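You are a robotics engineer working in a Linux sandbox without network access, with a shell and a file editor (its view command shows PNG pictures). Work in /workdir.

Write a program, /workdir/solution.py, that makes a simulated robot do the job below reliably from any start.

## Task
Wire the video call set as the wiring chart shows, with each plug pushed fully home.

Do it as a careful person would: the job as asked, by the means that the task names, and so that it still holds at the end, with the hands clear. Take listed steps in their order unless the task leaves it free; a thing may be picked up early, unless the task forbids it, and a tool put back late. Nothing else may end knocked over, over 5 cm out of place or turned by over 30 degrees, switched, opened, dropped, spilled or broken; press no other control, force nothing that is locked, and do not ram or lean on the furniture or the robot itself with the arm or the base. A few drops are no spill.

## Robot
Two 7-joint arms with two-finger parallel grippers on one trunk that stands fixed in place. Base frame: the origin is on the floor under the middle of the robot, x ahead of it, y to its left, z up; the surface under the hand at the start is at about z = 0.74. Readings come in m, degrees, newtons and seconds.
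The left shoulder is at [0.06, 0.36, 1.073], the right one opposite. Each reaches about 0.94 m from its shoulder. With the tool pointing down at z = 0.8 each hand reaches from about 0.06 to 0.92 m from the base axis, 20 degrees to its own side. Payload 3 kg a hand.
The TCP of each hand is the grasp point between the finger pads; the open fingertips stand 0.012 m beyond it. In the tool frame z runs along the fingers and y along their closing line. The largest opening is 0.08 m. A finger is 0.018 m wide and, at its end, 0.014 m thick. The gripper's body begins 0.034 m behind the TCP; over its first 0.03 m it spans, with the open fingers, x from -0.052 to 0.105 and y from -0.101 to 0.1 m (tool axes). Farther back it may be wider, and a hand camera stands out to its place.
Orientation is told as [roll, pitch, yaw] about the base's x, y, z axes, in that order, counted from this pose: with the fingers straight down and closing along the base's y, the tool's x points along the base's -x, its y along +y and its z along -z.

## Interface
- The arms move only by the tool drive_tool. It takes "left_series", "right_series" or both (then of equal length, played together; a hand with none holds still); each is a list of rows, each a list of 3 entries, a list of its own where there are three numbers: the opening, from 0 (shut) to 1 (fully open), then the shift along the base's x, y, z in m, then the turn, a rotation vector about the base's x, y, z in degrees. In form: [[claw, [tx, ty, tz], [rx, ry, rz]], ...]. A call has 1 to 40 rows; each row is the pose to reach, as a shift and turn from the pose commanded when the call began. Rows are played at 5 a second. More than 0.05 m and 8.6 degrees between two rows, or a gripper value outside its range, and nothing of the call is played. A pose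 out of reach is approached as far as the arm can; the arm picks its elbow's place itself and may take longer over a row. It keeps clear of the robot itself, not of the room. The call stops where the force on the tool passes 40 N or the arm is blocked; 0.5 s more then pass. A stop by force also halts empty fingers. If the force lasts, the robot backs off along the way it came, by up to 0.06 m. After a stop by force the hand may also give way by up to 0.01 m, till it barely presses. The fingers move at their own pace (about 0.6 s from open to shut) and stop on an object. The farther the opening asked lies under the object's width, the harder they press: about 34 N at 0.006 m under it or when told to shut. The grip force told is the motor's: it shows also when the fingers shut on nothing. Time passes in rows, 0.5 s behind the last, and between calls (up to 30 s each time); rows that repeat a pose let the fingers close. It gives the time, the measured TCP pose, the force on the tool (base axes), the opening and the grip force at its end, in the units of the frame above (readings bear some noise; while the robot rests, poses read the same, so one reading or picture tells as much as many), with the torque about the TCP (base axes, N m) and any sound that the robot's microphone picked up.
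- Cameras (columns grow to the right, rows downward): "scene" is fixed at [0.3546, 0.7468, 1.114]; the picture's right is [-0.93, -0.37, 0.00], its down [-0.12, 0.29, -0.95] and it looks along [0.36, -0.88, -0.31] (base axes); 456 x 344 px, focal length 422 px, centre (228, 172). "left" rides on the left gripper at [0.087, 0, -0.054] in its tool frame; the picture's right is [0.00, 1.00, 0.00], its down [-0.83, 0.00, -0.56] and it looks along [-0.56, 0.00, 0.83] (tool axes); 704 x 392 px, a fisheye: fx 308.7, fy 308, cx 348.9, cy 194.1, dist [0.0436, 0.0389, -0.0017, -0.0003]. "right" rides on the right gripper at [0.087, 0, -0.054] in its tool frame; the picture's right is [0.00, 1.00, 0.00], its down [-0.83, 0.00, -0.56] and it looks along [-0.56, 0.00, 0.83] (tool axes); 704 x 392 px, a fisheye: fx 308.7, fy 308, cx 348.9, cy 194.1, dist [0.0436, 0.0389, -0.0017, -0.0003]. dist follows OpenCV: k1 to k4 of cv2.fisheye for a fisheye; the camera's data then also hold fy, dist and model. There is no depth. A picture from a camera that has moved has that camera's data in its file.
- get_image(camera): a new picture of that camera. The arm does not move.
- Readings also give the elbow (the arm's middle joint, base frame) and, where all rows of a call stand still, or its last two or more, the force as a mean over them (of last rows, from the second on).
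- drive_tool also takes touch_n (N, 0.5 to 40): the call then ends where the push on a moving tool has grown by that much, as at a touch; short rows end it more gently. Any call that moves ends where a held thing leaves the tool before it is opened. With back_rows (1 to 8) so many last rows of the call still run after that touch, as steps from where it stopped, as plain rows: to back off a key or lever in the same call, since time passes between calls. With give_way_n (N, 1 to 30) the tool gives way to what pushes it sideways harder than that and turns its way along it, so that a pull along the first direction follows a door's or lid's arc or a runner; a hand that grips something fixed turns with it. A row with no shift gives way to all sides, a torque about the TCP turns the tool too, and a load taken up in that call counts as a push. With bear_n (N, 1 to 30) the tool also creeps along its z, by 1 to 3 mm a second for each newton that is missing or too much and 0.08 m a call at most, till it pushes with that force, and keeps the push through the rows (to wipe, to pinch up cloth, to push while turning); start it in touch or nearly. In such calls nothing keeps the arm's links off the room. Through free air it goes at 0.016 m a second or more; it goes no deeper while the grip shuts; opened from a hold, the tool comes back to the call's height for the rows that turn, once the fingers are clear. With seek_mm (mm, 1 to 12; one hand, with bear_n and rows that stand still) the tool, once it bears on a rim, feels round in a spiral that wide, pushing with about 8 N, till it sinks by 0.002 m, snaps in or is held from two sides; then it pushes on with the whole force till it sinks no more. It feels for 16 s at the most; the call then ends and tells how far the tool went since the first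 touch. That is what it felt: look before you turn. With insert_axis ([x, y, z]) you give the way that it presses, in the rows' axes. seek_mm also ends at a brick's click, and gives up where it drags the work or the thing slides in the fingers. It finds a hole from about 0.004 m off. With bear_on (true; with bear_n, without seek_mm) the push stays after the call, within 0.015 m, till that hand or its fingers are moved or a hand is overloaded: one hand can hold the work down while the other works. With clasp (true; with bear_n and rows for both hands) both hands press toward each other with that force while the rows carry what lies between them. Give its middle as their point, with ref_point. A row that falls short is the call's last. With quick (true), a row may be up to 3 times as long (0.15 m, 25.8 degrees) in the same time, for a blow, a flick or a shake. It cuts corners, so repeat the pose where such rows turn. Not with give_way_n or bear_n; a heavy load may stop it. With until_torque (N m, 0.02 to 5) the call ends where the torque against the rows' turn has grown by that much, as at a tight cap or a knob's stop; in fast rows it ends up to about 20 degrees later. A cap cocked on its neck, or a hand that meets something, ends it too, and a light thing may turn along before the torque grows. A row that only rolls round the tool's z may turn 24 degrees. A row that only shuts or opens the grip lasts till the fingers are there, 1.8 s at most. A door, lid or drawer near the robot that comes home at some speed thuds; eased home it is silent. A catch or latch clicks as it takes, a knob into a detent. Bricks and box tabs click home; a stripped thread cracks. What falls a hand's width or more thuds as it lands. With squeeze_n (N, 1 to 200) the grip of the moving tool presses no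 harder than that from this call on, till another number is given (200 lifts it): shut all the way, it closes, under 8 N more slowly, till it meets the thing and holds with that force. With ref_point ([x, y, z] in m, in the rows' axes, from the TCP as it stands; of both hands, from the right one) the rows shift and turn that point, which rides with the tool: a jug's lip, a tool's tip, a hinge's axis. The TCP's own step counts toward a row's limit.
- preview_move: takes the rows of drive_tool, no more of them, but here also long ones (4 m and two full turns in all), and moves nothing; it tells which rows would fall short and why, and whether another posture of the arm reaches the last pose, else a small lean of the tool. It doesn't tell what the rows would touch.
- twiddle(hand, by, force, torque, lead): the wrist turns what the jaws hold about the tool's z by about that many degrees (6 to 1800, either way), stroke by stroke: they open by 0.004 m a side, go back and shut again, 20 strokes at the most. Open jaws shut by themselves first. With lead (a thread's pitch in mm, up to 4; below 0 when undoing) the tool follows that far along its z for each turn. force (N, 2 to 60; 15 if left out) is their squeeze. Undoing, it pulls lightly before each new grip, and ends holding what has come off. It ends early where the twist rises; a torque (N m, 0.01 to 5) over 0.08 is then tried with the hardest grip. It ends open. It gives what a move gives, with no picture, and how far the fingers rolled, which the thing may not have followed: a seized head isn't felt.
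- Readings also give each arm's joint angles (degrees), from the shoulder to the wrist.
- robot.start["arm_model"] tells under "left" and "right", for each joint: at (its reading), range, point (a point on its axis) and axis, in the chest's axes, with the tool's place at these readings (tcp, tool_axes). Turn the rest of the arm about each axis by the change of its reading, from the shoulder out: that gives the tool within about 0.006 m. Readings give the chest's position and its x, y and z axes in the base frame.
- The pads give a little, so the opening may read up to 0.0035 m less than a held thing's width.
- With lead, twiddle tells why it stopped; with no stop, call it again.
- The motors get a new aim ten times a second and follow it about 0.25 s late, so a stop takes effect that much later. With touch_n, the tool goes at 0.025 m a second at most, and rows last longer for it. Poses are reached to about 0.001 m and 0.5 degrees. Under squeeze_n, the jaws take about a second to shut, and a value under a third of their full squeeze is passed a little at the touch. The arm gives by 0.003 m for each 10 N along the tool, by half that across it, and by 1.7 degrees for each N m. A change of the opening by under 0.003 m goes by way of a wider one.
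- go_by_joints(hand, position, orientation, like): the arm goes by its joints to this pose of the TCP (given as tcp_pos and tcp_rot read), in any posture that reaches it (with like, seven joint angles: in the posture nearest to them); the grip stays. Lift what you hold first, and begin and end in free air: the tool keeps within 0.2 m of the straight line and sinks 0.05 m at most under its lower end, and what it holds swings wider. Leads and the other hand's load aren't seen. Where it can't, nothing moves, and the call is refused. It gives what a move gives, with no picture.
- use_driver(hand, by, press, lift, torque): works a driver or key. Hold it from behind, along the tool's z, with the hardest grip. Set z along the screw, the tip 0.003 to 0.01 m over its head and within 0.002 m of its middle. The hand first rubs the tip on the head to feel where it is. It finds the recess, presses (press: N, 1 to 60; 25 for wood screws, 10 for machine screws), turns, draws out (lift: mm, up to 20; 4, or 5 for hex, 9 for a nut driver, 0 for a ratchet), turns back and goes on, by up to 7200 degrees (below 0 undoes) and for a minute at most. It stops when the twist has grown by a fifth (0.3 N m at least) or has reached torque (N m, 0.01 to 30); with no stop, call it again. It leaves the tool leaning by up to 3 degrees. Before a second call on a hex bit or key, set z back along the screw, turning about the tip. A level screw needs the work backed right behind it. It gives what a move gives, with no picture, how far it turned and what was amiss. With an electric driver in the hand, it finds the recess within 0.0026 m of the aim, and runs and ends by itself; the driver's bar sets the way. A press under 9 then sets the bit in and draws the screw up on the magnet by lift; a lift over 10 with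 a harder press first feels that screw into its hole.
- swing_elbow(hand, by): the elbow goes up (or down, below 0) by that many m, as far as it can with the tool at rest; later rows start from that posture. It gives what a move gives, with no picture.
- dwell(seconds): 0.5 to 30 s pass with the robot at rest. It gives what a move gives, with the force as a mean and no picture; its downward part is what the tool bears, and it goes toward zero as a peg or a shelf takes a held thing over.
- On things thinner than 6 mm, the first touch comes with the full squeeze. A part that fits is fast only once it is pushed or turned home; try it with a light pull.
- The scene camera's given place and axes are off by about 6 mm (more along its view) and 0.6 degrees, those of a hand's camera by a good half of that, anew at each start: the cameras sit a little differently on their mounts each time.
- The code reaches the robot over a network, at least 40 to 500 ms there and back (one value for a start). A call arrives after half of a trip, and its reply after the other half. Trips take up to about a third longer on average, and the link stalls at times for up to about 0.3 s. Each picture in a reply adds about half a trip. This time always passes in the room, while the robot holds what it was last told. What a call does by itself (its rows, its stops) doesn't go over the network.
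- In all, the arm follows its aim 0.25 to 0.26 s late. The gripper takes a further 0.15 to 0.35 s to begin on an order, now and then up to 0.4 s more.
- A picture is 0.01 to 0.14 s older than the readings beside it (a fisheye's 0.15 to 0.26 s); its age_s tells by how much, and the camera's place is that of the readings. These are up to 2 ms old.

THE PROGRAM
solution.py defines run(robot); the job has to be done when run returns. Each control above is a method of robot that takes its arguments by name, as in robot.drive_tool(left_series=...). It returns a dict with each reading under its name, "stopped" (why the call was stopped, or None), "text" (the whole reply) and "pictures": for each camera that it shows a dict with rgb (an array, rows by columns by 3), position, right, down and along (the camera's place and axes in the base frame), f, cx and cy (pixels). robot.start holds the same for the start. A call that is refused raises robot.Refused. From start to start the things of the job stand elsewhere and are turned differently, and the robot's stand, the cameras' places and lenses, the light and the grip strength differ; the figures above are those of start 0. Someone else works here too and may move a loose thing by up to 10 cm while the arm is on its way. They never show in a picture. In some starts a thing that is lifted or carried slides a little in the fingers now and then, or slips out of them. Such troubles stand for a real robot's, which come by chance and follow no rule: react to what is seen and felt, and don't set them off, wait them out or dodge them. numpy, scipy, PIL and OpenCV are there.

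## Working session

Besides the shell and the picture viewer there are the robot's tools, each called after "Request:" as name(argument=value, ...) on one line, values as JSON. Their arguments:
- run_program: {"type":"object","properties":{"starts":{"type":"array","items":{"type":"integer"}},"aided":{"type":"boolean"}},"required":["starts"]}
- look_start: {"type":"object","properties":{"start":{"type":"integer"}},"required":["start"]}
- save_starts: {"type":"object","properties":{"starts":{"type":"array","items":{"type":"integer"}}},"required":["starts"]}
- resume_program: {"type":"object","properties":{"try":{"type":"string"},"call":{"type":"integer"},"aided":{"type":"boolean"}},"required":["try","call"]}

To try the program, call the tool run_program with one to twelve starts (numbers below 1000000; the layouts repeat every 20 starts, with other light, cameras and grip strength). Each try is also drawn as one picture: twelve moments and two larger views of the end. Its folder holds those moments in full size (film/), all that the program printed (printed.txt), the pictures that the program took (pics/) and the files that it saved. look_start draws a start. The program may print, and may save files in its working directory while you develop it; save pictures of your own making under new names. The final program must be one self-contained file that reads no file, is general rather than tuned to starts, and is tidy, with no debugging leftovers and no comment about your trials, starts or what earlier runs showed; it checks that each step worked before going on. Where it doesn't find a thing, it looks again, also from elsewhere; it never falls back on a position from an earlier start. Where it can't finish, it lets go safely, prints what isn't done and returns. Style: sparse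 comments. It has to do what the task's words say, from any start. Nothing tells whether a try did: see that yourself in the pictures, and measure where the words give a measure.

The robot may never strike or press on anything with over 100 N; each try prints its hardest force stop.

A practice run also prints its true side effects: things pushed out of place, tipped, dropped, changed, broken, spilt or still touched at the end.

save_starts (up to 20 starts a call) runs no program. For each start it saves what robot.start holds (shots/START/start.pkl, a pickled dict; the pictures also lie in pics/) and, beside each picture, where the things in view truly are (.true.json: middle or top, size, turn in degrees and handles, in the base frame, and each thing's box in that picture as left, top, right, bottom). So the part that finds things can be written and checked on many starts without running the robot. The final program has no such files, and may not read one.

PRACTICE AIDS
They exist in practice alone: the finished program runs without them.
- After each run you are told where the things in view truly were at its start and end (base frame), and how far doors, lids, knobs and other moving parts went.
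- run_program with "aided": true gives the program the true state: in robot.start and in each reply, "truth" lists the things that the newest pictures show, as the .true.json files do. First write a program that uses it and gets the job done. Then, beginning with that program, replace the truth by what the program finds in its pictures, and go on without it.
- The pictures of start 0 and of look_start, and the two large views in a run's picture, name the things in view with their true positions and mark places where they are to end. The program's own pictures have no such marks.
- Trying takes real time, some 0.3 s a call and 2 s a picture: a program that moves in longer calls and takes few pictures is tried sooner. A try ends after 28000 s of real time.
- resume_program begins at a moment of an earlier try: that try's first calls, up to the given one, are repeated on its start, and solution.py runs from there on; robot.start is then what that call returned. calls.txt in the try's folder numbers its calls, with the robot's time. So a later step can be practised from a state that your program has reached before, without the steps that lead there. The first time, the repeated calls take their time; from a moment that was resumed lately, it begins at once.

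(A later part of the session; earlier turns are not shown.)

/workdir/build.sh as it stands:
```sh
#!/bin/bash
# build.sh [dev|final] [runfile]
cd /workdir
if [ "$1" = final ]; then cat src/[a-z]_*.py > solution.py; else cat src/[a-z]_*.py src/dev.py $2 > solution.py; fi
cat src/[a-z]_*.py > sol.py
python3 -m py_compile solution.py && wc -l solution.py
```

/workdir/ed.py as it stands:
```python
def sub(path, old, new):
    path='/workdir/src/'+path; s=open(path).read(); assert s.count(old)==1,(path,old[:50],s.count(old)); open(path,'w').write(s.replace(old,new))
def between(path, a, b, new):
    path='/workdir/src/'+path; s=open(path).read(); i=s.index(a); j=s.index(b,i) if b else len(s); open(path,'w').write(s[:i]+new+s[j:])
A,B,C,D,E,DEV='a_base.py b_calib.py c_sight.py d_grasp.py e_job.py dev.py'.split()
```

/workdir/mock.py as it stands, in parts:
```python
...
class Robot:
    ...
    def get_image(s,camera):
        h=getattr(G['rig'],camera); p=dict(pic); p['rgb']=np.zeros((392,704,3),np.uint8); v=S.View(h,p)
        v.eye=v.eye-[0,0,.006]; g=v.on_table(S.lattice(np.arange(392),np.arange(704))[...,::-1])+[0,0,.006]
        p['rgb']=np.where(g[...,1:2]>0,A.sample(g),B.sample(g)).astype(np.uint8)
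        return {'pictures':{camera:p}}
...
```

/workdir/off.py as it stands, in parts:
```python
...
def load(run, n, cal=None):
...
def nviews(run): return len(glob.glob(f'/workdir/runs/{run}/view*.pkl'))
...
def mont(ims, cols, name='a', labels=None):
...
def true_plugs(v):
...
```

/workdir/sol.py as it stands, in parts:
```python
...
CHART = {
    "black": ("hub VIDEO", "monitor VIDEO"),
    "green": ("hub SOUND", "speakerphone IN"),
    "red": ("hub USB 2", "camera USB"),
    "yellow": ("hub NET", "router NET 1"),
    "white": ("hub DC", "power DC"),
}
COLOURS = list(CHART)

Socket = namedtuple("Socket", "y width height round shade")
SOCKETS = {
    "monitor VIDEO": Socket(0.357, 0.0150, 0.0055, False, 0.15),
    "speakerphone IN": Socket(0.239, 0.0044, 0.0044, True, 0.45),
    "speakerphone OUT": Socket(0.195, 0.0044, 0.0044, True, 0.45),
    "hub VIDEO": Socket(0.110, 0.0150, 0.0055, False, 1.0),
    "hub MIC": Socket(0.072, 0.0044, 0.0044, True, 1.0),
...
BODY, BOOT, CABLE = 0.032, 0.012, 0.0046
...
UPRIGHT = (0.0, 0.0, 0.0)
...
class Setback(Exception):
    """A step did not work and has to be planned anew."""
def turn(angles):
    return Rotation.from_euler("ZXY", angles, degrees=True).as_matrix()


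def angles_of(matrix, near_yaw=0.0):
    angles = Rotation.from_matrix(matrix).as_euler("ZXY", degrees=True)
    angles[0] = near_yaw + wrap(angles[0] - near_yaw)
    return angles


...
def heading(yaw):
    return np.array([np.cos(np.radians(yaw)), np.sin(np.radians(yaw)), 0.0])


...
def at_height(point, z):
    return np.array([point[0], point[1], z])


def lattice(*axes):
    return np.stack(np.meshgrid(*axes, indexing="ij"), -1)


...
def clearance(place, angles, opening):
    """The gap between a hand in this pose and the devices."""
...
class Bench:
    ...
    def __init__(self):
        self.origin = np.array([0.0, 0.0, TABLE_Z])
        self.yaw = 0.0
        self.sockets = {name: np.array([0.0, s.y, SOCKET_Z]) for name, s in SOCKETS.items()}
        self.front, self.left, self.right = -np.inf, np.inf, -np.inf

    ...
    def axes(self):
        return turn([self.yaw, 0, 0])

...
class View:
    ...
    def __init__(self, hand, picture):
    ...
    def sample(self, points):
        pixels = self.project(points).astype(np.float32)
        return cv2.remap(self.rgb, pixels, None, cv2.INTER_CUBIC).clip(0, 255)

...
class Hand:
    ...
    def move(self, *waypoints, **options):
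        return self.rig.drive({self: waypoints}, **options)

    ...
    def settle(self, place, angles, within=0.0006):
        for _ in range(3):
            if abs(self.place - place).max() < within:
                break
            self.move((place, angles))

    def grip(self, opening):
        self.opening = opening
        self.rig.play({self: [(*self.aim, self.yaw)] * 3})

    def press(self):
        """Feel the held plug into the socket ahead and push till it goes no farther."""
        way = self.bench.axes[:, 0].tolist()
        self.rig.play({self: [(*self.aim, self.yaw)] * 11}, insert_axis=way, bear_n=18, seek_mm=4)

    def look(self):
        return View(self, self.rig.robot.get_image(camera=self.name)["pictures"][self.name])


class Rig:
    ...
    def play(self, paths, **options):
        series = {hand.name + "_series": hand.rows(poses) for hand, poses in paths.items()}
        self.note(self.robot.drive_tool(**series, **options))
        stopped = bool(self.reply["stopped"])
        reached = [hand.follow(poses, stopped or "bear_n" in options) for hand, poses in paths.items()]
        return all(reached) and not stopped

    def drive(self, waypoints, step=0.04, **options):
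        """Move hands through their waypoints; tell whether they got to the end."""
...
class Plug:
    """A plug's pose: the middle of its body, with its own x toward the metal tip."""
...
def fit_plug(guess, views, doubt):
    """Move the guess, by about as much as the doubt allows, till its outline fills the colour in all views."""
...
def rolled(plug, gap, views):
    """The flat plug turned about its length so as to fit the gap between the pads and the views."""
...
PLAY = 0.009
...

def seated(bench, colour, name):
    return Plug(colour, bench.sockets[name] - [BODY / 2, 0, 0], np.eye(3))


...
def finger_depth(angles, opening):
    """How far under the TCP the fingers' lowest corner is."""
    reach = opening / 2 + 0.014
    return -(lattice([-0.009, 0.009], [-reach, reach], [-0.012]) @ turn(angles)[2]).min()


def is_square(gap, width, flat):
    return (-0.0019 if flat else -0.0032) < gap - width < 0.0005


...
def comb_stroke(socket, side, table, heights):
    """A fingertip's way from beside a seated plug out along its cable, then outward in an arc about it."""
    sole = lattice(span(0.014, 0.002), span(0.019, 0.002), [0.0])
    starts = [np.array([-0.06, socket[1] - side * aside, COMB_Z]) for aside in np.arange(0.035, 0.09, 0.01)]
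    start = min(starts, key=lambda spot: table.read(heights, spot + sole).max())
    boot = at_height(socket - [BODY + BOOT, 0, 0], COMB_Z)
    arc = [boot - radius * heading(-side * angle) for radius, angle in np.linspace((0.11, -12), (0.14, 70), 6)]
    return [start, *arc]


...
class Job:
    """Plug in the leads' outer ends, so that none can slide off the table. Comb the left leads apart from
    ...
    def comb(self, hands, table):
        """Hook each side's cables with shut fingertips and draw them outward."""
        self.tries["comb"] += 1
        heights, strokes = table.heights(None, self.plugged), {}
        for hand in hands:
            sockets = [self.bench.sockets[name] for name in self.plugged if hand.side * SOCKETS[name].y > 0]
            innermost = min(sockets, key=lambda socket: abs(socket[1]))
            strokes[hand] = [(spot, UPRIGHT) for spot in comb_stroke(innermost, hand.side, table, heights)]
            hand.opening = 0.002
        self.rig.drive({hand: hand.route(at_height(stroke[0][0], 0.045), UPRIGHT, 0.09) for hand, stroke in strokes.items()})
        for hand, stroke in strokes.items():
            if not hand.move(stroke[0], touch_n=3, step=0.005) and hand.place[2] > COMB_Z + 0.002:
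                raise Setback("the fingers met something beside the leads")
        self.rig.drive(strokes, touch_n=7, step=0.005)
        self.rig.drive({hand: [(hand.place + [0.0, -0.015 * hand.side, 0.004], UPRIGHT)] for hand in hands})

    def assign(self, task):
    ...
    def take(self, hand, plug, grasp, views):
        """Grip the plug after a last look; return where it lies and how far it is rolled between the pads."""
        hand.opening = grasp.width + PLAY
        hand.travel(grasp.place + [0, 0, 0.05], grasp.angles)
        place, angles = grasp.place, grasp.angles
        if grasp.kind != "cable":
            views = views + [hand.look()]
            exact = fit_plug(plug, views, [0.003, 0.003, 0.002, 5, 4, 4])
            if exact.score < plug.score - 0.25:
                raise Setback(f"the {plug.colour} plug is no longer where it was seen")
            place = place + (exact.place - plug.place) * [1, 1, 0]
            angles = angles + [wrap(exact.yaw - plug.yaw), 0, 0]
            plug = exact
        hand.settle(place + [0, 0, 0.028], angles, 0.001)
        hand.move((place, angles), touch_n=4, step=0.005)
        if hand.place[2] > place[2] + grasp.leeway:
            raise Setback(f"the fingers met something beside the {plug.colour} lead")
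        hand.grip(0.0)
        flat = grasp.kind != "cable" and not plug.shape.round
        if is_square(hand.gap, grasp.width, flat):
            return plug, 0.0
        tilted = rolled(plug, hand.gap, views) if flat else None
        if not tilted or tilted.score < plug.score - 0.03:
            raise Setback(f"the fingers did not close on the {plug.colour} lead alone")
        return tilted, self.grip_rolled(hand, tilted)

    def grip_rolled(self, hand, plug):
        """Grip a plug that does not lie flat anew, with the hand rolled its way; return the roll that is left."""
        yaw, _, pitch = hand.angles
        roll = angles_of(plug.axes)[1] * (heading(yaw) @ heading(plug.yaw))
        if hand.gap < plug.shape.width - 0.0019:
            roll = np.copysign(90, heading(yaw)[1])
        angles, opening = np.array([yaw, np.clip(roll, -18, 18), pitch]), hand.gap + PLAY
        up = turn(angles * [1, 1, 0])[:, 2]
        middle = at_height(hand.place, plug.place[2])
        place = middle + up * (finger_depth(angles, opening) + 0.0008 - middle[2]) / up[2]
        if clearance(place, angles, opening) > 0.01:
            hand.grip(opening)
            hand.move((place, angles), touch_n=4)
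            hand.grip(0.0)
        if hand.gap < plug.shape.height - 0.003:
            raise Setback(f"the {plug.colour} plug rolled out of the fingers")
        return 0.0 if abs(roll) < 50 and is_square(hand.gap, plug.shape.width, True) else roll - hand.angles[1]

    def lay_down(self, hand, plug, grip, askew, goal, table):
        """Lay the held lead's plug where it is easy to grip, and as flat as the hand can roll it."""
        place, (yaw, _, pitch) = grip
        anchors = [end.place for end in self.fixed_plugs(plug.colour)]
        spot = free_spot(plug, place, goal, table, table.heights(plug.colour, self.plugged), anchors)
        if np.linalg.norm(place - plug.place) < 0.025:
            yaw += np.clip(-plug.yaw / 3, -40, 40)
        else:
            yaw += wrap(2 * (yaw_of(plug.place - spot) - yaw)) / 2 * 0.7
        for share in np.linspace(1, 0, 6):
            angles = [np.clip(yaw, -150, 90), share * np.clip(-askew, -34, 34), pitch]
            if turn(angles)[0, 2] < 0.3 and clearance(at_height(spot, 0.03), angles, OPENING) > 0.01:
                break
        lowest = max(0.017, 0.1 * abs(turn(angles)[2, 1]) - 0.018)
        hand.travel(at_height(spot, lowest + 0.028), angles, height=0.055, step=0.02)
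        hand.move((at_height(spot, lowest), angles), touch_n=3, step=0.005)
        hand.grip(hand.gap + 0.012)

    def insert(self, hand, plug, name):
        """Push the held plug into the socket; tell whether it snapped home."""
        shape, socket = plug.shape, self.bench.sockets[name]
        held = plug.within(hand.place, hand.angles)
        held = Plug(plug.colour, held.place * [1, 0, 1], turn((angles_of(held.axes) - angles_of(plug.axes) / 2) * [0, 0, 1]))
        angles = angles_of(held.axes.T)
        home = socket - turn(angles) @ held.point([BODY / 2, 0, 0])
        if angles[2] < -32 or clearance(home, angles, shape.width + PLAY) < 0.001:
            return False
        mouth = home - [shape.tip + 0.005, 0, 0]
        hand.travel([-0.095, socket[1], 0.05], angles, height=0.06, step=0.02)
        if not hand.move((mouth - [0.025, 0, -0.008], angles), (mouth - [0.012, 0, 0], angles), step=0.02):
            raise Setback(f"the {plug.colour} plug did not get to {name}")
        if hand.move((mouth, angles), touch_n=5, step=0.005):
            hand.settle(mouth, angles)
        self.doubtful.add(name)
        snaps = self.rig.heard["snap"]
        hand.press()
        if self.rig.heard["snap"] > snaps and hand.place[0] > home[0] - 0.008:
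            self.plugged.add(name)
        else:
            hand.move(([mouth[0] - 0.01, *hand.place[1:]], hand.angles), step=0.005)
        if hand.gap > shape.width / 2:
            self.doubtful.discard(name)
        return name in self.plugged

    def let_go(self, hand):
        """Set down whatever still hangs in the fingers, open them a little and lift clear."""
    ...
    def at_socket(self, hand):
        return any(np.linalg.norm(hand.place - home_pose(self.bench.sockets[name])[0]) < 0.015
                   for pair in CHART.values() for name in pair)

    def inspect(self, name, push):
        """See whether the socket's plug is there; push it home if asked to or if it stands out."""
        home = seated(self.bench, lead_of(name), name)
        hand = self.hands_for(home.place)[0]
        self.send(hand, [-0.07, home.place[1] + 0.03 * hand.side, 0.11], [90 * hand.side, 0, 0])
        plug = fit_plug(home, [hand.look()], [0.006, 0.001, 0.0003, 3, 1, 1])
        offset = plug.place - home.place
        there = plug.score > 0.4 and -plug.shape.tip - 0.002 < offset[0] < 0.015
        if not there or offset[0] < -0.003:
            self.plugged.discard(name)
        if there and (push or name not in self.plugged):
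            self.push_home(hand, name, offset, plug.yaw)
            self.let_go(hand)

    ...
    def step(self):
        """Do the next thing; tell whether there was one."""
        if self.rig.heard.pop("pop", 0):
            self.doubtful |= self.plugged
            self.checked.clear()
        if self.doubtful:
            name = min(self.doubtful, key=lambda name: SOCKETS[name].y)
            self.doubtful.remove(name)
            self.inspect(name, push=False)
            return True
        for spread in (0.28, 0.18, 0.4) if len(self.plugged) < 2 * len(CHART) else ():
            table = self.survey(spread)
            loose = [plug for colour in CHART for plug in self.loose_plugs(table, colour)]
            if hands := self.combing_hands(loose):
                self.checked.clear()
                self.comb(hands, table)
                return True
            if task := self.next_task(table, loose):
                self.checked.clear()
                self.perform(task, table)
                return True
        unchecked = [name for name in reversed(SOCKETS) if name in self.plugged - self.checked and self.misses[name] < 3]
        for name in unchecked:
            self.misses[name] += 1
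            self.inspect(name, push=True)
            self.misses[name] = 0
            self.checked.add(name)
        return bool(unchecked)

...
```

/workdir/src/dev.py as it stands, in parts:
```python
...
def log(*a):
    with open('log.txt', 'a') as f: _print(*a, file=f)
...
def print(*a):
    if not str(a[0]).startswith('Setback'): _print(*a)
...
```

View /workdir/v/a.png

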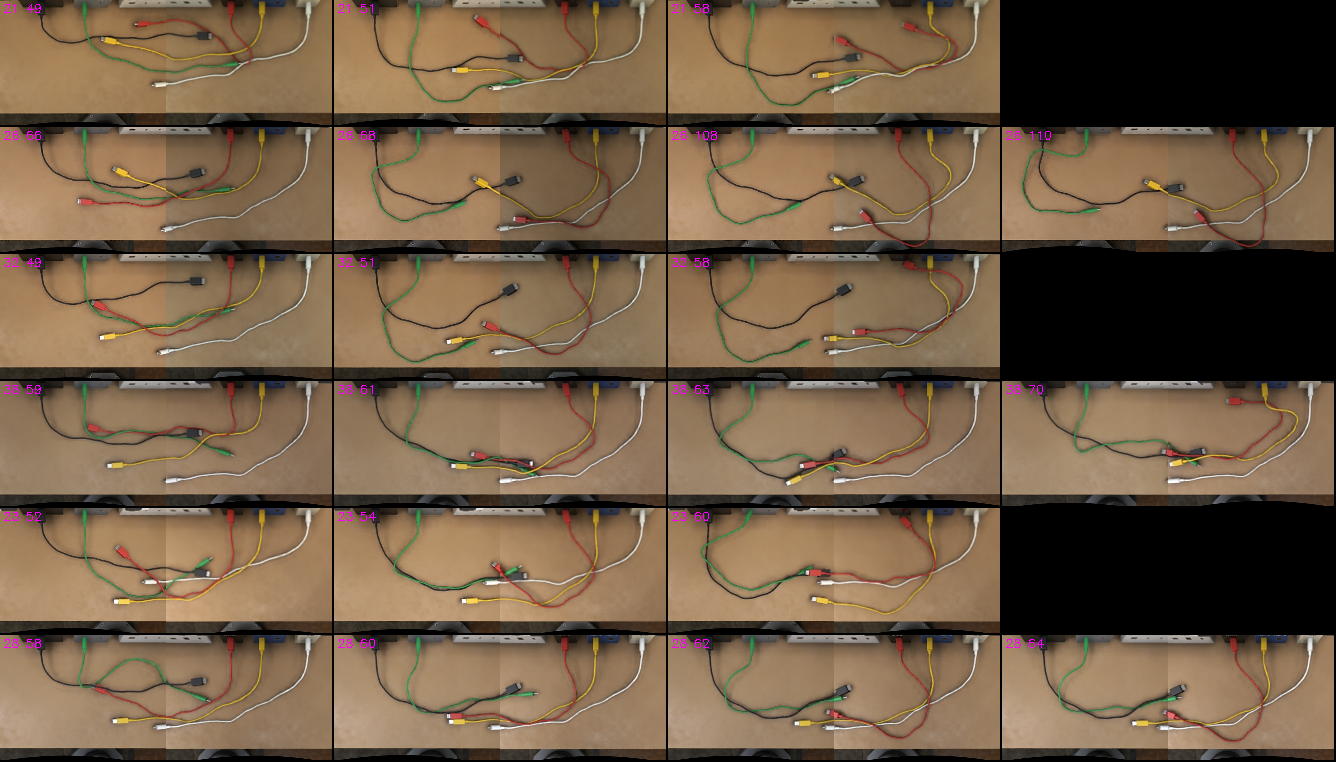

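```bash
cd /workdir && cat > seg.py <<'EOF'
import sys,re
for a in sys.argv[1:]:
    run,t0,t1=a.split(':'); print('==',run); on=False
    for l in open(f'runs/{run}/log.txt'):
        m=re.search(r'\. (\S+) (\w) \[(.*?)\] \[(.*?)\] err \[(.*?)\] F \[(.*?)\] gap (\S+) J \[.*?\] (.*)',l)
        if m:
            on=float(t0)<=float(m[1])<=float(t1)
            if on: print(m[1],m[2],*[round(float(x)*1000,1) for x in m[3].split()],'|',*[round(float(x)) for x in m[4].split()],'| F',m[6],'g',m[7],re.sub(r"'\w+_mean force over.*?\]|stopped in row|[{}']",'',m[8])[:70])
        elif on and not l.startswith(('  . view','  . elbow','EVENT','  . reach')): print(l[:130].rstrip())
EOF
python3 seg.py 013_start32:375:445 013_start23:515:550
```

```text
== 013_start32
376.4 r -20.2 -192.7 85.2 | 0 0 -17 | F 0.2, 1.0, 0.1 g 0.0239    
378.5 r -20.1 -192.7 85.0 | 0 0 -17 | F 0.4, -0.2, -0.1 g 0.0798    
381.2 l -130.2 279.2 280.2 | 0 0 20 | F 0.1, -0.3, -0.8 g 0.0796    
381.2 r -130.1 -279.8 278.9 | 0 0 20 | F -0.4, 0.1, 0.6 g 0.0798    
COMB t=381.2 view 50 ['left', 'right']
387.3 l -60.2 204.1 44.4 | 0 0 0 | F -0.5, -0.2, -0.2 g 0.0011    
387.3 r -59.6 -148.6 45.4 | 0 0 0 | F 0.9, 0.1, 0.1 g 0.0015    
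389.7 l -59.0 203.9 13.6 | 0 0 0 | F 0.0, -0.2, -0.7 g 0.0011 touch_n: 3   
392.2 r -59.4 -147.6 13.1 | 0 0 0 | F -0.7, -0.8, -0.8 g 0.0015 touch_n: 3   
397.1 l -151.0 216.5 13.2 | 0 0 0 | F 1.9, -0.8, -0.5 g 0.0011 touch_n: 7   
397.1 r -150.8 -170.1 13.7 | 0 0 0 | F 2.1, -0.1, -0.3 g 0.0015 touch_n: 7   
401.9 l -149.8 296.0 16.2 | -1 0 -1 | F 3.8, -3.2, 0.0 g 0.0008 touch_n: 7 NOTOK  20 (left hand): the force on the tool changed by as 
401.9 r -150.5 -252.2 13.7 | 0 0 0 | F 1.5, 1.5, 0.0 g 0.001 touch_n: 7 NOTOK  20 (left hand): the force on the tool changed by as 
403.1 l -152.3 282.8 17.9 | 1 0 0 | F 0.5, 0.5, -1.1 g 0.001    
403.1 r -151.5 -236.9 16.9 | 0 0 0 | F 1.2, 0.5, -0.1 g 0.0013    
NOTE combed to [[-0.15, 0.28], [-0.15, -0.24]]
405.0 l -153.1 283.6 83.9 | 1 0 1 | F 2.4, -1.6, -0.4 g 0.001    
407.4 l -152.4 282.1 83.5 | 0 0 0 | F 3.0, -3.7, -1.2 g 0.0791    
409.2 r -152.3 -237.8 85.1 | 0 0 0 | F 1.0, 0.6, -1.0 g 0.0012    
411.5 r -151.9 -237.9 84.8 | 0 0 0 | F 0.0, -0.9, -0.1 g 0.08    
413.9 l -131.6 281.0 280.1 | 0 0 20 | F 0.5, 0.2, 0.4 g 0.0798    
413.9 r -131.5 -279.8 281.4 | 0 0 20 | F -1.0, 0.6, 0.0 g 0.08    
COMB t=413.9 view 52 ['right']
420.0 r -60.0 -157.6 43.8 | 0 0 0 | F -0.2, -0.7, -0.1 g 0.0018    
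422.5 r -60.1 -157.5 14.2 | 0 0 0 | F -0.4, 0.5, 0.9 g 0.0018 touch_n: 3   
427.4 r -151.7 -169.7 14.1 | 0 0 0 | F 0.5, 0.0, 0.9 g 0.0018 touch_n: 7   
432.2 r -148.7 -261.0 13.9 | 0 0 0 | F -0.3, 0.8, 0.8 g 0.0017 touch_n: 7   
436.8 r -91.0 -323.4 13.9 | 0 0 0 | F -0.2, 2.3, 0.8 g 0.0016 touch_n: 7   
438.0 r -91.0 -308.0 17.5 | 0 0 0 | F -0.2, -0.6, -0.5 g 0.0016    
NOTE combed to [[-0.09, -0.31]]
439.9 r -91.4 -308.2 84.7 | 0 0 0 | F 1.2, 1.0, -0.6 g 0.0015    
441.9 r -91.3 -308.1 84.6 | 0 0 0 | F -0.5, -0.4, 1.8 g 0.08    heard: pop
444.2 l -201.2 450.1 280.4 | 0 0 0 | F 0.3, -1.1, 0.7 g 0.0798    
== 013_start23
516.9 l -59.7 203.4 14.4 | 0 0 0 | F -0.3, -0.2, 0.0 g 0.0025 touch_n: 3   
519.4 r -60.5 -157.6 14.0 | 0 0 0 | F 0.5, 0.7, -0.4 g 0.002 touch_n: 3   
524.4 l -152.2 216.0 13.0 | 0 0 0 | F -0.5, 0.2, -0.6 g 0.0025 touch_n: 7   
524.4 r -151.8 -170.7 14.6 | 0 0 0 | F -0.5, -0.2, -0.5 g 0.002 touch_n: 7   
529.3 l -148.4 308.1 13.4 | 0 0 0 | F -0.3, -0.6, -0.2 g 0.0025 touch_n: 7   
529.3 r -149.1 -260.8 13.9 | 0 0 0 | F 0.2, 1.1, -0.6 g 0.002 touch_n: 7   
532.8 l -116.4 346.6 14.4 | 0 0 0 | F 2.0, -5.3, 0.2 g 0.0021 touch_n: 7 NOTOK  13 (left hand): the force on the tool changed by as 
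532.8 r -118.9 -303.4 14.4 | 0 0 0 | F 0.2, 2.1, -0.1 g 0.0018 touch_n: 7 NOTOK  13 (left hand): the force on the tool changed by as 
534.2 l -117.3 332.9 17.8 | 0 0 0 | F 0.0, 0.4, -0.5 g 0.0029    
534.2 r -119.1 -289.5 18.1 | 0 0 0 | F -1.3, 0.9, -0.8 g 0.0016    
NOTE combed to [[-0.12, 0.33], [-0.12, -0.29]]
536.1 l -117.3 331.9 85.4 | 0 0 0 | F 2.0, -3.9, -1.3 g 0.0017    
539.1 l -114.6 320.5 82.1 | -2 -1 0 | F 8.3, -19.9, -7.8 g 0.0769  NOTOK  
541.0 r -118.3 -289.9 84.8 | 0 1 0 | F -0.5, 0.4, 0.1 g 0.0017    heard: pop
543.4 r -118.5 -290.3 84.7 | 0 1 0 | F 0.6, 0.6, -1.1 g 0.0797    
545.1 l -121.2 327.0 108.6 | -3 -2 0 | F 0.4, -1.1, 1.0 g 0.0797  NOTOK  4 (left hand): the force on the tool passed its limit at 53 N 
SETBACK stopped in row 4 (left hand): the force on the tool passed its limit at 53 N (the readings are from after the stop); the c
547.5 l -201.4 449.9 279.1 | 0 0 0 | F 0.1, -1.3, -0.4 g 0.0797    
```

```bash
cd /workdir; grep -n -E "53[2-9]\.[0-9]" runs/013_start23/calls.txt | cut -c1-100 | head; grep -n "TASK" runs/013_start25/log.txt | sed -n 8,11p | cut -c1-60; cat > /tmp/x1.py <<'EOF'

def run(robot):
    for c in ('scene', 'left', 'right'):
        robot.get_image(camera=c)
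EOF
./build.sh dev /tmp/x1.py
```

```text
248:248 532.8 s drive_tool
249:249 534.2 s drive_tool
250:250 536.1 s drive_tool
251:251 539.1 s drive_tool
715:715 1532.0 s drive_tool
716:716 1533.8 s drive_tool
717:717 1535.6 s drive_tool
718:718 1537.7 s drive_tool
278:TASK t=386.6 real=606 view 50 camera USB red [-0.1555 -0
322:TASK t=443.8 real=698 view 55 camera USB red [-0.235  -0
365:TASK t=500.0 real=774 view 60 camera USB red [-0.253  -0
400:TASK t=548.6 real=848 view 65 camera USB red [-0.2515 -0
1373 solution.py
```

Request:
resume_program(try="013_start23", call=251, aided=true)

```text
start 23: the program ran to its end; ended at 541 s after 3 calls; force stops 0; side effects: av green lead is still touched; av red lead is still touched; av yellow lead is still touched; picture: runs/014_start23/film.png
truly, at the start (base frame, m): black lead middle [0.668, 0.253, 0.743]; black plug middle [0.648, -0.007, 0.746], turned 171.0 degrees; black plug middle [0.678, 0.515, 0.746], turned -2.0 degrees; green lead middle [0.631, 0.155, 0.743]; green plug middle [0.692, -0.102, 0.746], turned -168.0 degrees; green plug middle [0.57, 0.412, 0.746], turned 13.0 degrees; red lead middle [0.676, -0.011, 0.743]; red plug middle [0.714, 0.247, 0.746], turned -9.0 degrees; red plug middle [0.633, -0.27, 0.746], turned 171.0 degrees; yellow lead middle [0.516, 0.067, 0.743]; yellow plug middle [0.525, 0.33, 0.746], turned -2.0 degrees; yellow plug middle [0.507, -0.196, 0.746], turned 178.0 degrees; white lead middle [0.575, -0.038, 0.743]; white plug middle [0.577, 0.224, 0.746], turned 0.0 degrees; white plug middle [0.573, -0.3, 0.746], turned 180.0 degrees
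truly, at the end (base frame, m): black lead middle [0.575, 0.349, 0.748]; black plug middle [0.572, 0.119, 0.746], turned 177.0 degrees; black plug middle [0.73, 0.466, 0.766], turned -93.0 degrees; green lead middle [0.612, 0.37, 0.782]; green plug middle [0.584, 0.161, 0.746], turned -168.0 degrees; green plug middle [0.732, 0.351, 0.768], turned -101.0 degrees; red lead middle [0.607, -0.076, 0.752]; red plug middle [0.577, 0.147, 0.757], turned -3.0 degrees; red plug middle [0.728, -0.093, 0.766], turned -70.0 degrees; yellow lead middle [0.554, -0.087, 0.747]; yellow plug middle [0.502, 0.145, 0.746], turned 4.0 degrees; yellow plug middle [0.733, -0.169, 0.766], turned -90.0 degrees; white lead middle [0.586, -0.12, 0.747]; white plug middle [0.552, 0.132, 0.747], turned 1.0 degrees; white plug middle [0.731, -0.295, 0.766], turned -90.0 degrees; wiring chart middle [0.988, 0.054, 0.896], turned -81.0 degrees
```

```bash
cd /workdir && ls runs/014_start23/pics/*.png | tail -4 && python3 -c "
import cv2,glob,numpy as np
f=sorted(glob.glob('runs/014_start23/pics/*.png'))[-3:]
I={x.split('_')[-1][:-4]:cv2.imread(x) for x in f}
s=cv2.resize(I['scene'],None,fx=784/344,fy=784/344)[:,:800]
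cv2.imwrite('v/a.png',np.hstack([s,np.vstack([I['left'],I['right']])]))"
```

```text
runs/014_start23/pics/294_scene.png
runs/014_start23/pics/295_left.png
runs/014_start23/pics/296_right.png
```

View /workdir/v/a.png

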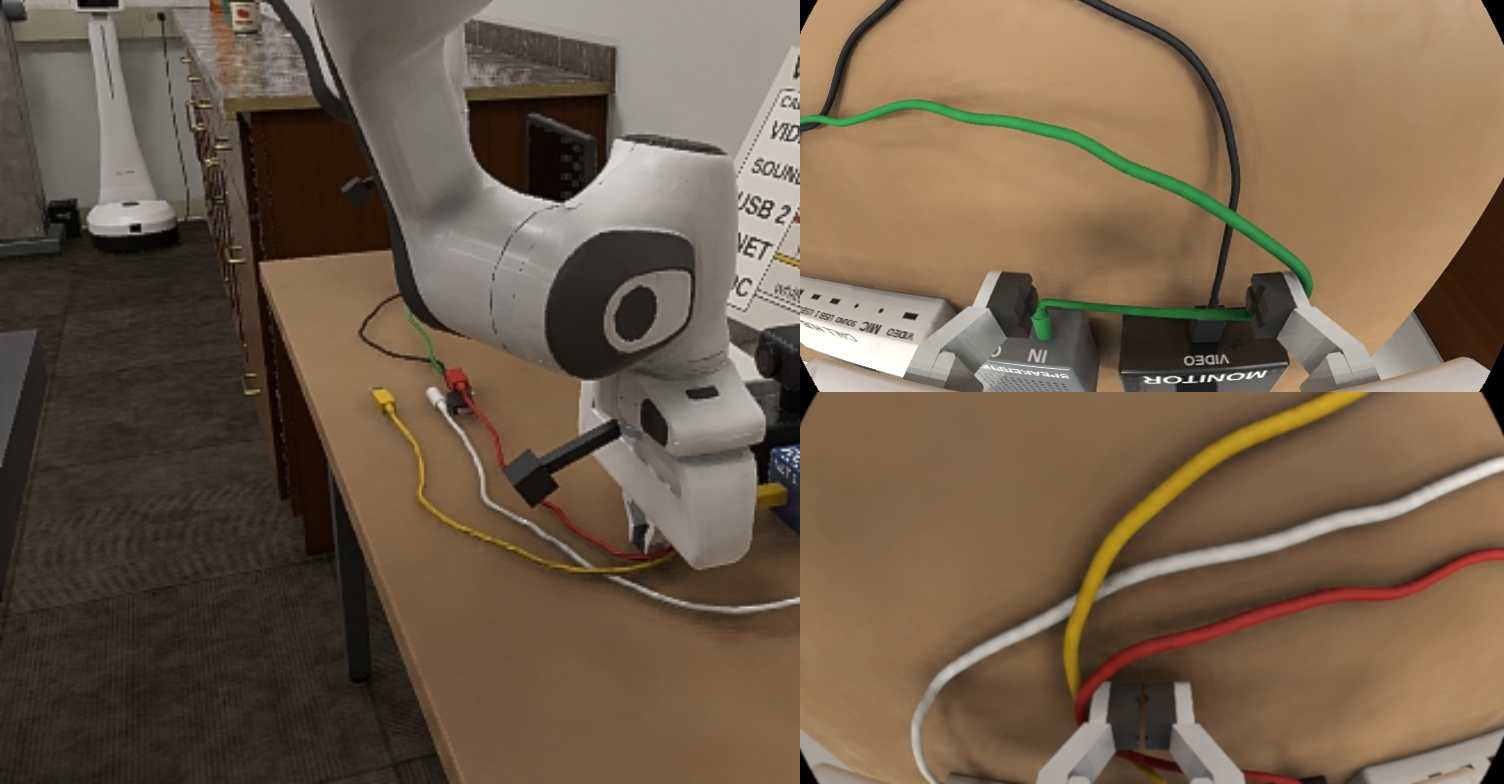

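```bash
cd /workdir && grep -n -E "^PUSH|^SETBACK|^INSPECTED|^  fit" runs/013_start35/log.txt | tail -36 | grep -v INSPECTED | cut -c1-170 | sed -n 5,16p; cat off.py; cat last.py
```

```text
1071:  fit [170] yellow [-0.0162 -0.2772  0.026 ] yaw 2 pitch 0.1 sc 0.94 moved [-0.2 -0.4  0. ] [ 1.7 -0.2  0.1] TRUEERR [-0.6  0.8  0.6] yaw -0 tilt 91
1077:PUSH router NET 1 True [-1.9 -1.1  1.1] None
1085:  fit [171] red [-0.0148 -0.1933  0.0261] yaw 2 pitch -0.1 sc 0.96 moved [ 1.3 -0.4  0.1] [ 1.6 -0.  -0.1] TRUEERR [ 1.  -0.4  0.6] yaw -0 tilt 90
1091:PUSH camera USB True [-1.1 -0.5  2.4] None
1098:  fit [172] white [-0.0149 -0.1074  0.0261] yaw 0 pitch -0.2 sc 0.95 moved [1.1 0.6 0.1] [ 0.5 -0.  -0.2] TRUEERR [0.5 0.5 0.6] yaw 3 tilt 89
1103:PUSH hub DC True [-1.6 -0.2  2.6] None
1111:  fit [173] yellow [-0.0162 -0.0719  0.026 ] yaw 0 pitch 0.0 sc 0.93 moved [-0.2  0.1  0. ] [ 0.2 -0.   0. ] TRUEERR [-0.2  0.1  0.5] yaw 0 tilt 90
1114:SETBACK the fingers met something beside the plug at hub NET
1119:  fit [174] yellow [-0.0161 -0.0718  0.026 ] yaw -0 pitch 0.0 sc 0.94 moved [-0.1  0.2  0. ] [-0.  -0.1  0. ] TRUEERR [-0.2  0.2  0.6] yaw -0 tilt 90
1122:SETBACK the fingers met something beside the plug at hub NET
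1127:  fit [175] yellow [-0.0164 -0.0721  0.026 ] yaw -0 pitch 0.0 sc 0.93 moved [-0.4 -0.1  0. ] [-0.1 -0.   0. ] TRUEERR [-0.4 -0.1  0.5] yaw -0 tilt 90
1132:PUSH hub NET True [-2.8  0.9  0.7] None
import pickle, glob, types, numpy as np, cv2, os
os.system('cat /workdir/src/[a-z]_*.py > /workdir/sol.py')
from sol import *
np.set_printoptions(precision=4, suppress=True, linewidth=220)
def load(run, n, cal=None):
    d = pickle.load(open(f'/workdir/runs/{run}/view{n:03d}.pkl','rb'))
    c = d if cal is None else pickle.load(open(f'/workdir/runs/{run}/view{cal:03d}.pkl','rb'))
    b = Bench(); b.__dict__.update(c['bench'])
    if b.front is None or not np.isfinite(b.front): b.front, b.left, b.right = -.308, .587, -.603
    h = types.SimpleNamespace(bench=b, mount=c['mount'], name=d['name'], side=1 if d['name']=='left' else -1, base_pose=lambda: d['tool'])
    p = dict(d['pic']); p['rgb'] = cv2.imdecode(p['rgb'], 1)
    v = View(h, p); v.truth = d['truth']; v.n = n; v.tag = d.get('tag')
    return v
def nviews(run): return len(glob.glob(f'/workdir/runs/{run}/view*.pkl'))
def raw(v): return np.ascontiguousarray(v.rgb[::-1, ::-1]).astype(np.uint8)
def mont(ims, cols, name='a', labels=None):
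    H = max(i.shape[0] for i in ims); W = max(i.shape[1] for i in ims)
    out = np.zeros(((len(ims)+cols-1)//cols*(H+2), cols*(W+2), 3), np.uint8)
    for k, im in enumerate(ims):
        im = np.ascontiguousarray(np.clip(im, 0, 255).astype(np.uint8))
        if im.ndim == 2: im = np.dstack([im]*3)
        if labels: cv2.putText(im, str(labels[k]), (3, 12), 0, .4, (255, 0, 255), 1)
        r, c = divmod(k, cols); out[r*(H+2):r*(H+2)+im.shape[0], c*(W+2):c*(W+2)+im.shape[1]] = im
    cv2.imwrite(f'/workdir/v/{name}.png', out[..., ::-1])
def true_plugs(v):
    out=[]
    b=v.hand.bench
    for t in v.truth:
        if 'plug' in t['name']:
            c=t['name'].split()[0]
            out.append((c,(np.array(t['centre'])-b.origin)@b.axes, wrap(t['yaw']+90-b.yaw), t))
    return out

PAL=np.array([[0,0,0],[0,200,0],[255,0,0],[255,220,0],[255,255,255]],float)
def paint(c):
    return c@PAL+(1-c.sum(-1,keepdims=True)).clip(0,1)*np.array([90,110,160])
def drawplug(im,v,p,k=1,col=(255,0,255),off=(0,0)):
    for o in p.outlines(v): cv2.polylines(im,[(((o+.5-off)*k-.5)*16).astype(np.int32)],True,col,1,cv2.LINE_AA,4)
def crop(v,p,half=50,k=3,others=()):
    c=np.round(v.project(p.place)).astype(int)-half
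    M=np.float32([[1,0,-c[0]],[0,1,-c[1]]])
    out=[]
    for src in (v.rgb,paint(v.scores/2+.5).astype(np.float32)):
        im=cv2.resize(cv2.warpAffine(src,M,(2*half,2*half)),None,fx=k,fy=k,interpolation=cv2.INTER_CUBIC).clip(0,255).astype(np.uint8)
        for q in others: drawplug(im,v,q,k,(0,255,255),c)
        drawplug(im,v,p,k,off=c); out.append(im[::-1,::-1])
    return out
def tplug(c,p,yaw):
    return Plug(c,p+heading(yaw)*(BOOT-SHAPES[c].tip)/2,turn([yaw,0,0]))
from off import *
import sys
ims=[];lab=[];res=.0022
for run in sorted(glob.glob(f'runs/{sys.argv[1]}_*'),key=lambda r:int(r.split('start')[1])):
    run=run[5:]
    for n in range(nviews(run)-1,14,-1):
        d=pickle.load(open(f'runs/{run}/view{n:03d}.pkl','rb'))
        if d['tool'][0][2]>1.0 and d['name']=='left':
            ims.append(np.hstack([load(run,k).sample(lattice(np.arange(.04,-.33,-res),ys,[.004])[:,:,0]) for k,ys in ((n,np.arange(.48,0,-res)),(n+1,np.arange(0,-.5,-res)))])); lab.append(f'{run} {n}'); break
mont(ims,3,labels=lab)
```

```bash
cd /workdir && python3 -c "
from off import *
ims=[];lab=[]
for n in (172,173,175,176,177,178):
    v=load('013_start35',n); ims.append(v.sample(lattice(np.arange(.02,-.17,-.0007),np.arange(0.0,-.2,-.0007),[.026])[:,:,0])); lab.append(n)
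    print(n,[(c,(p*1e3).round(1).tolist(),round(y),t['tilt']) for c,p,y,t in true_plugs(v) if c in('white','yellow') and p[1]>-.15])
mont(ims,3,labels=lab)"; python3 seg.py 013_start35:1540:1565; grep -h "^SETBACK.*plug at" runs/013_*/log.txt | sort | uniq -c
```

```text
172 [('yellow', [-15.5, -72.0, 25.5], 0, 90), ('white', [-16.4, -108.0, 25.5], -3, 89)]
173 [('yellow', [-15.5, -72.0, 25.5], 0, 90), ('white', [-17.4, -108.0, 26.5], -10, 87)]
175 [('yellow', [-15.5, -72.0, 25.5], 0, 90), ('white', [-17.4, -108.0, 26.5], -10, 87)]
176 [('yellow', [-15.5, -72.0, 25.5], -1, 89), ('white', [-17.4, -108.0, 26.5], -10, 87)]
177 [('yellow', [-15.5, -72.0, 25.5], -1, 89), ('white', [-17.4, -108.0, 26.5], -10, 87)]
178 [('yellow', [-15.5, -72.0, 25.5], -1, 89), ('white', [-17.4, -108.0, 26.5], -10, 87)]
== 013_start35
1542.1 l -20.3 -35.6 36.7 | -1 0 -8 | F -0.7, 0.2, 0.5 g 0.0162 insert_axis: [0.9999985777809469, -0.0016865456067622227, -0.0], bear_
PUSH hub USB 2 True [-1.3  0.4  1.7] None
1543.9 l -20.3 -35.6 36.7 | -1 0 -8 | F -0.2, 0.8, -0.4 g 0.0243    
1545.5 l -19.5 -35.1 84.4 | -1 0 -8 | F -0.1, 0.8, 1.2 g 0.0243    
1547.6 l -19.6 -35.2 84.3 | -1 0 -8 | F -0.4, 1.0, 0.6 g 0.0796    
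INSPECTED hub USB 2 True 10
1551.7 l -69.5 65.5 110.1 | 90 0 0 | F 0.4, 0.2, -1.0 g 0.0796    
  fit [177] green [-0.016   0.0363  0.026 ] yaw -0 pitch -0.0 sc 0.90 moved [-0.   0.3  0. ] [-0.2 -0.  -0. ] TRUEERR [-0.4  0.3
1556.6 l -27.7 35.5 64.8 | 0 0 -12 | F 0.7, 0.4, 0.3 g 0.0177    
1558.9 l -21.0 36.1 35.3 | 0 0 -12 | F 0.0, 0.0, -1.0 g 0.0177 touch_n: 4   
1560.4 l -21.0 36.0 35.3 | 0 0 -12 | F 0.1, -0.4, 0.5 g 0.0105    
      2 SETBACK the fingers met something beside the plug at hub NET
```

View /workdir/v/a.png

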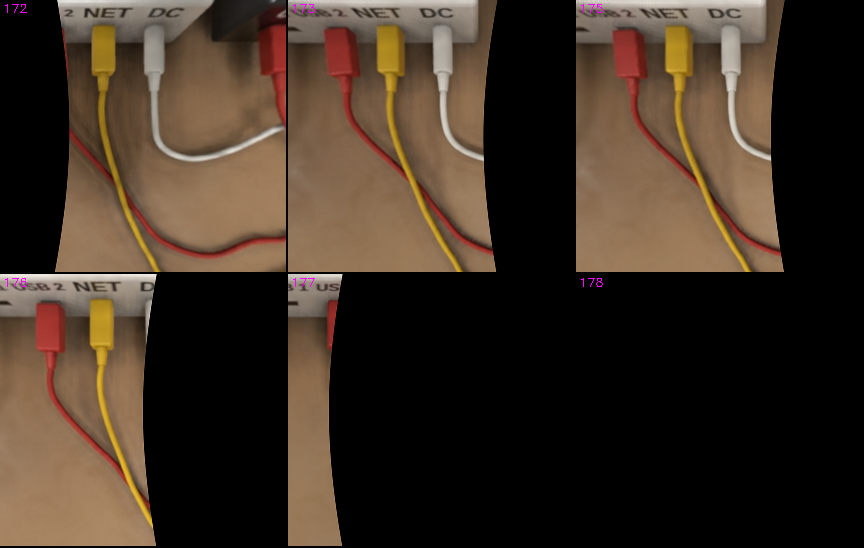

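```bash
cd /workdir && grep -B12 "INSPECTED speakerphone IN False" runs/013_start23/log.txt | grep -E "fit|PUSH|SETB|INSP" | cut -c1-170; python3 -c "
from off import *
from collections import Counter
ims=[];lab=[]
for n in (58,59,66,67,68,69):
    v=load('013_start23',n); ims.append(v.sample(lattice(np.arange(.03,-.12,-.0007),np.arange(0.34,.16,-.0007),[.026])[:,:,0])); lab.append(n)
    print(n,[(c,(p*1e3).round(1).tolist(),round(y),t['tilt']) for c,p,y,t in true_plugs(v) if c in('green',) and p[0]>-.05])
mont(ims,6,labels=lab)
C=Counter()
for r in glob.glob('runs/013_*'):
    r=r[5:]; N=nviews(r)
    for n in range(N-8,N+1):
        v=load(r,n)
        T=[(p[1],c,p,t) for c,p,y,t in true_plugs(v) if p[0]>-.03 and p[1]<v.tcp[1]-.03*v.hand.side-.02]
        if T:
            _,c,p,t=max(T,key=lambda x:x[0]); C[c,t['tilt']]+=1
print(sorted(C.items()))
"
```

```text
  fit [56] yellow [-0.0159 -0.2766  0.026 ] yaw 0 pitch 0.0 sc 0.96 moved [ 0.   0.5 -0. ] [0.3 0.  0. ] TRUEERR [-0.1  0.3  0.5] yaw 0 tilt 90
INSPECTED router NET 1 True 5
  fit [57] red [-0.0264 -0.1961  0.026 ] yaw 8 pitch 0.5 sc 0.16 moved [-10.2  -2.9   0. ] [ 8.  -0.1  0.5] TRUEERR [-4.  12.2 20.5] yaw -35 tilt 90
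INSPECTED camera USB False 4
  fit [58] green [-0.0022  0.246   0.0263] yaw -19 pitch 1.4 sc 0.32 moved [13.7  6.8  0.3] [-18.7  -0.    1.4] TRUEERR [12.6  0.6 -4.2] yaw 1 tilt 78
INSPECTED speakerphone IN False 3
58 [('green', [-13.4, 249.1, 30.5], -20, 78)]
59 [('green', [-13.4, 249.1, 30.5], -20, 78)]
66 [('green', [-13.4, 249.1, 30.5], -20, 78)]
67 [('green', [-13.4, 249.1, 30.5], -20, 78)]
68 [('green', [-13.4, 249.1, 30.5], -20, 78)]
69 [('green', [-13.4, 249.1, 30.5], -20, 78)]
[(('black', 86), 3), (('black', 87), 1), (('black', 88), 3), (('black', 89), 4), (('black', 90), 4), (('green', 89), 14), (('green', 90), 10), (('green', 91), 2), (('red', 87), 4), (('red', 88), 12), (('red', 89), 4), (('red', 90), 1), (('red', 91), 1), (('white', 87), 6), (('white', 88), 7), (('white', 89), 7), (('white', 90), 1), (('white', 92), 2), (('yellow', 88), 11), (('yellow', 89), 8), (('yellow', 90), 2), (('yellow', 91), 1)]
```

View /workdir/v/a.png

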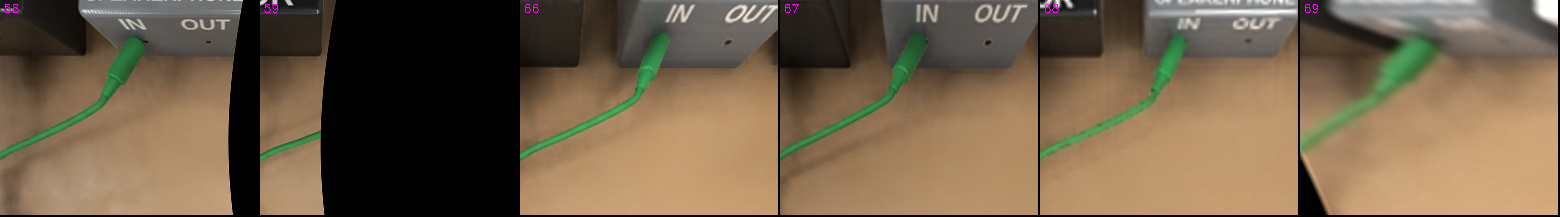

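```bash
cd /workdir && cat > _p.py <<'EOF'
from ed import *
sub(D, "np.linspace((0.11, -12), (0.14, 70), 6)", "np.linspace((0.122, -12), (0.125, 68), 6)")
sub(E, """        self.rig.drive({hand: [(hand.place + [0.0, -0.015 * hand.side, 0.004], UPRIGHT)] for hand in hands})
""", """        for hand in hands:
            hand.move((hand.place + [0.008, -0.055 * hand.side, 0.012], UPRIGHT), step=0.012)
""")
between(E, "        tilted = rolled(plug, hand.gap, views) if flat else None", "    def lay_down(", '''        tilted = rolled(plug, hand.gap, views) if flat else None
        if not tilted or tilted.score < plug.score - 0.03:
            raise Setback(f"the fingers did not close on the {plug.colour} lead alone")
        roll = angles_of(tilted.axes)[1] * (heading(angles[0]) @ heading(plug.yaw))
        if hand.gap > grasp.width:
            self.grip_rolled(hand, tilted, roll)
        if hand.gap < plug.shape.height - 0.003:
            raise Setback(f"the {plug.colour} plug rolled out of the fingers")
        if is_square(hand.gap, grasp.width, flat):
            return tilted, 0.0 if abs(roll) < 50 else roll - hand.angles[1]
        if hand.gap < grasp.width and self.topple(hand, tilted):
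            raise Setback(f"the {plug.colour} plug lay on its side")
        return tilted, roll - hand.angles[1]

    def grip_rolled(self, hand, plug, roll):
        """Grip a plug that does not lie flat anew, with the hand rolled its way."""
        yaw, _, pitch = hand.angles
        angles, opening = np.array([yaw, np.clip(roll, -18, 18), pitch]), hand.gap + PLAY
        up = turn(angles * [1, 1, 0])[:, 2]
        middle = at_height(hand.place, plug.place[2])
        place = middle + up * (finger_depth(angles, opening) + 0.0012 - middle[2]) / up[2]
        if clearance(place, angles, opening) > 0.01:
            hand.grip(opening)
            hand.move((place, angles), touch_n=4)
            hand.grip(0.0)

    def topple(self, hand, plug):
        """Tip a plug off its narrow side under the fingertips, each way in turn; tell whether that was tried."""
        self.tries[plug.colour] += 1
        way = (0, 1, -1)[self.tries[plug.colour] % 3] * np.sign(angles_of(plug.axes)[1]) * heading(plug.yaw + 90)
        angles = [hand.angles[0], 0, 0]
        start = at_height(plug.place + 0.0135 * way, plug.shape.height + 0.011)
        end = start + (plug.shape.width + 0.003) * way
        if not way.any() or min(clearance(place, angles, 0.002) for place in (start, end)) < 0.003:
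            return False
        hand.grip(hand.gap + 0.008)
        hand.move((at_height(hand.place, 0.045), hand.angles), step=0.01)
        hand.grip(0.002)
        hand.settle(at_height(start, 0.045), angles)
        if not hand.move((start, angles), touch_n=2, step=0.002):
            hand.move((at_height(end, hand.place[2] - 0.002), angles), bear_n=3, step=0.0012)
        return True

''')
sub(E, "yaw += np.clip(-plug.yaw / 3, -40, 40)", "yaw -= plug.yaw * np.interp(abs(plug.yaw), [90, 150], [0.33, 0.55])")
sub(E, """        plug = fit_plug(home, [hand.look()], [0.006, 0.001, 0.0003, 3, 1, 1])
""", """        views = [hand.look()]
        fits = [fit_plug(seated(self.bench, home.colour, name, skew), views, [0.006, 0.001, 0.0003, 3, 1, 1])
                for skew in (0, 18, -18)]
        plug = max(fits, key=lambda fit: fit.score - abs(fit.yaw) / 200)
""")
sub(D, """def seated(bench, colour, name):
    return Plug(colour, bench.sockets[name] - [BODY / 2, 0, 0], np.eye(3))
""", """def seated(bench, colour, name, skew=0.0):
    return Plug(colour, bench.sockets[name] - BODY / 2 * heading(skew), turn([skew, 0, 0]))
""")
sub(E, """            self.doubtful.remove(name)
            self.inspect(name, push=False)
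""", """            self.check(name, push=False)
            self.doubtful.remove(name)
""")
between(E, "        unchecked = [name", "        return bool(unchecked)", """        unchecked = [name for name in reversed(SOCKETS) if name in WIRED - self.checked]
        for name in unchecked:
            self.check(name, push=True)
            self.checked.add(name)
""")
sub(E, """    def inspect(self, name, push):""", """    def check(self, name, push):
        self.misses[name] += 1
        if self.misses[name] <= 3:
            self.inspect(name, push)
        self.misses[name] = 0

    def inspect(self, name, push):""")
sub(E, """< 0.015
                   for pair in CHART.values() for name in pair)""", "< 0.015 for name in WIRED)")
sub(A, "COLOURS = list(CHART)\n", "COLOURS = list(CHART)\nWIRED = {name for pair in CHART.values() for name in pair}\n")
sub(A, """        way = self.bench.axes[:, 0].tolist()
        self.rig.play({self: [(*self.aim, self.yaw)] * 11}, insert_axis=way, bear_n=18, seek_mm=4)
""", """        way = self.bench.axes[:, 0].tolist()
        self.rig.play({self: [(*self.aim, self.yaw)] * 11}, insert_axis=way, bear_n=18, seek_mm=4)
""")
sub(E, """        snaps = self.rig.heard["snap"]
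        hand.press()
        if self.rig.heard["snap"] > snaps or hand.place[0] > home[0] - 0.006:
            self.plugged.add(name)
""", """        snaps, level = self.rig.heard["snap"], hand.place[2]
        hand.press()
        if self.rig.heard["snap"] > snaps or hand.place[0] > home[0] - 0.006:
            self.plugged.add(name)
            hand.move(([hand.place[0] + 0.001, home[1], level], angles))
""")
EOF
python3 _p.py; grep -n "def between" -A6 ed.py; grep -n -E " 548\.6 s" runs/013_start25/calls.txt; cat > /tmp/x1.py <<'EOF'

def _resume(robot, run, n, plugged):
    job = Job.__new__(Job)
    robot.start['arm_model'] = _pickle.load(open('/workdir/shots/0/start.pkl', 'rb'))['arm_model']
    job.__init__(robot)
    for k in (n - 1, n):
        d = _pickle.load(open(f'/workdir/runs/{run}/view{k:03d}.pkl', 'rb'))
        job.bench.__dict__.update(d['bench']); getattr(job.rig, d['name']).mount = d['mount']
    job.plugged = set(plugged)
    return job
def run(robot):
    job = _resume(robot, '013_start25', 65, ['power DC', 'router NET 1', 'speakerphone IN', 'monitor VIDEO'])
    for _ in range(4):
        try: job.step()
        except Setback as e: pass
        for h in job.rig.hands: job.let_go(h)
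        if len(job.plugged) == 5: break
    for name in sorted(job.plugged):
        job.check(name, True); job.check(name, False)
EOF
./build.sh dev /tmp/x1.py; ls shots/0
```

```text
3:def between(path, a, b, new):
4-    path='/workdir/src/'+path; s=open(path).read(); i=s.index(a); j=s.index(b,i) if b else len(s); open(path,'w').write(s[:i]+new+s[j:])
5-A,B,C,D,E,DEV='a_base.py b_calib.py c_sight.py d_grasp.py e_job.py dev.py'.split()
272:272 548.6 s swing_elbow
1417 solution.py
pics
start.pkl
```

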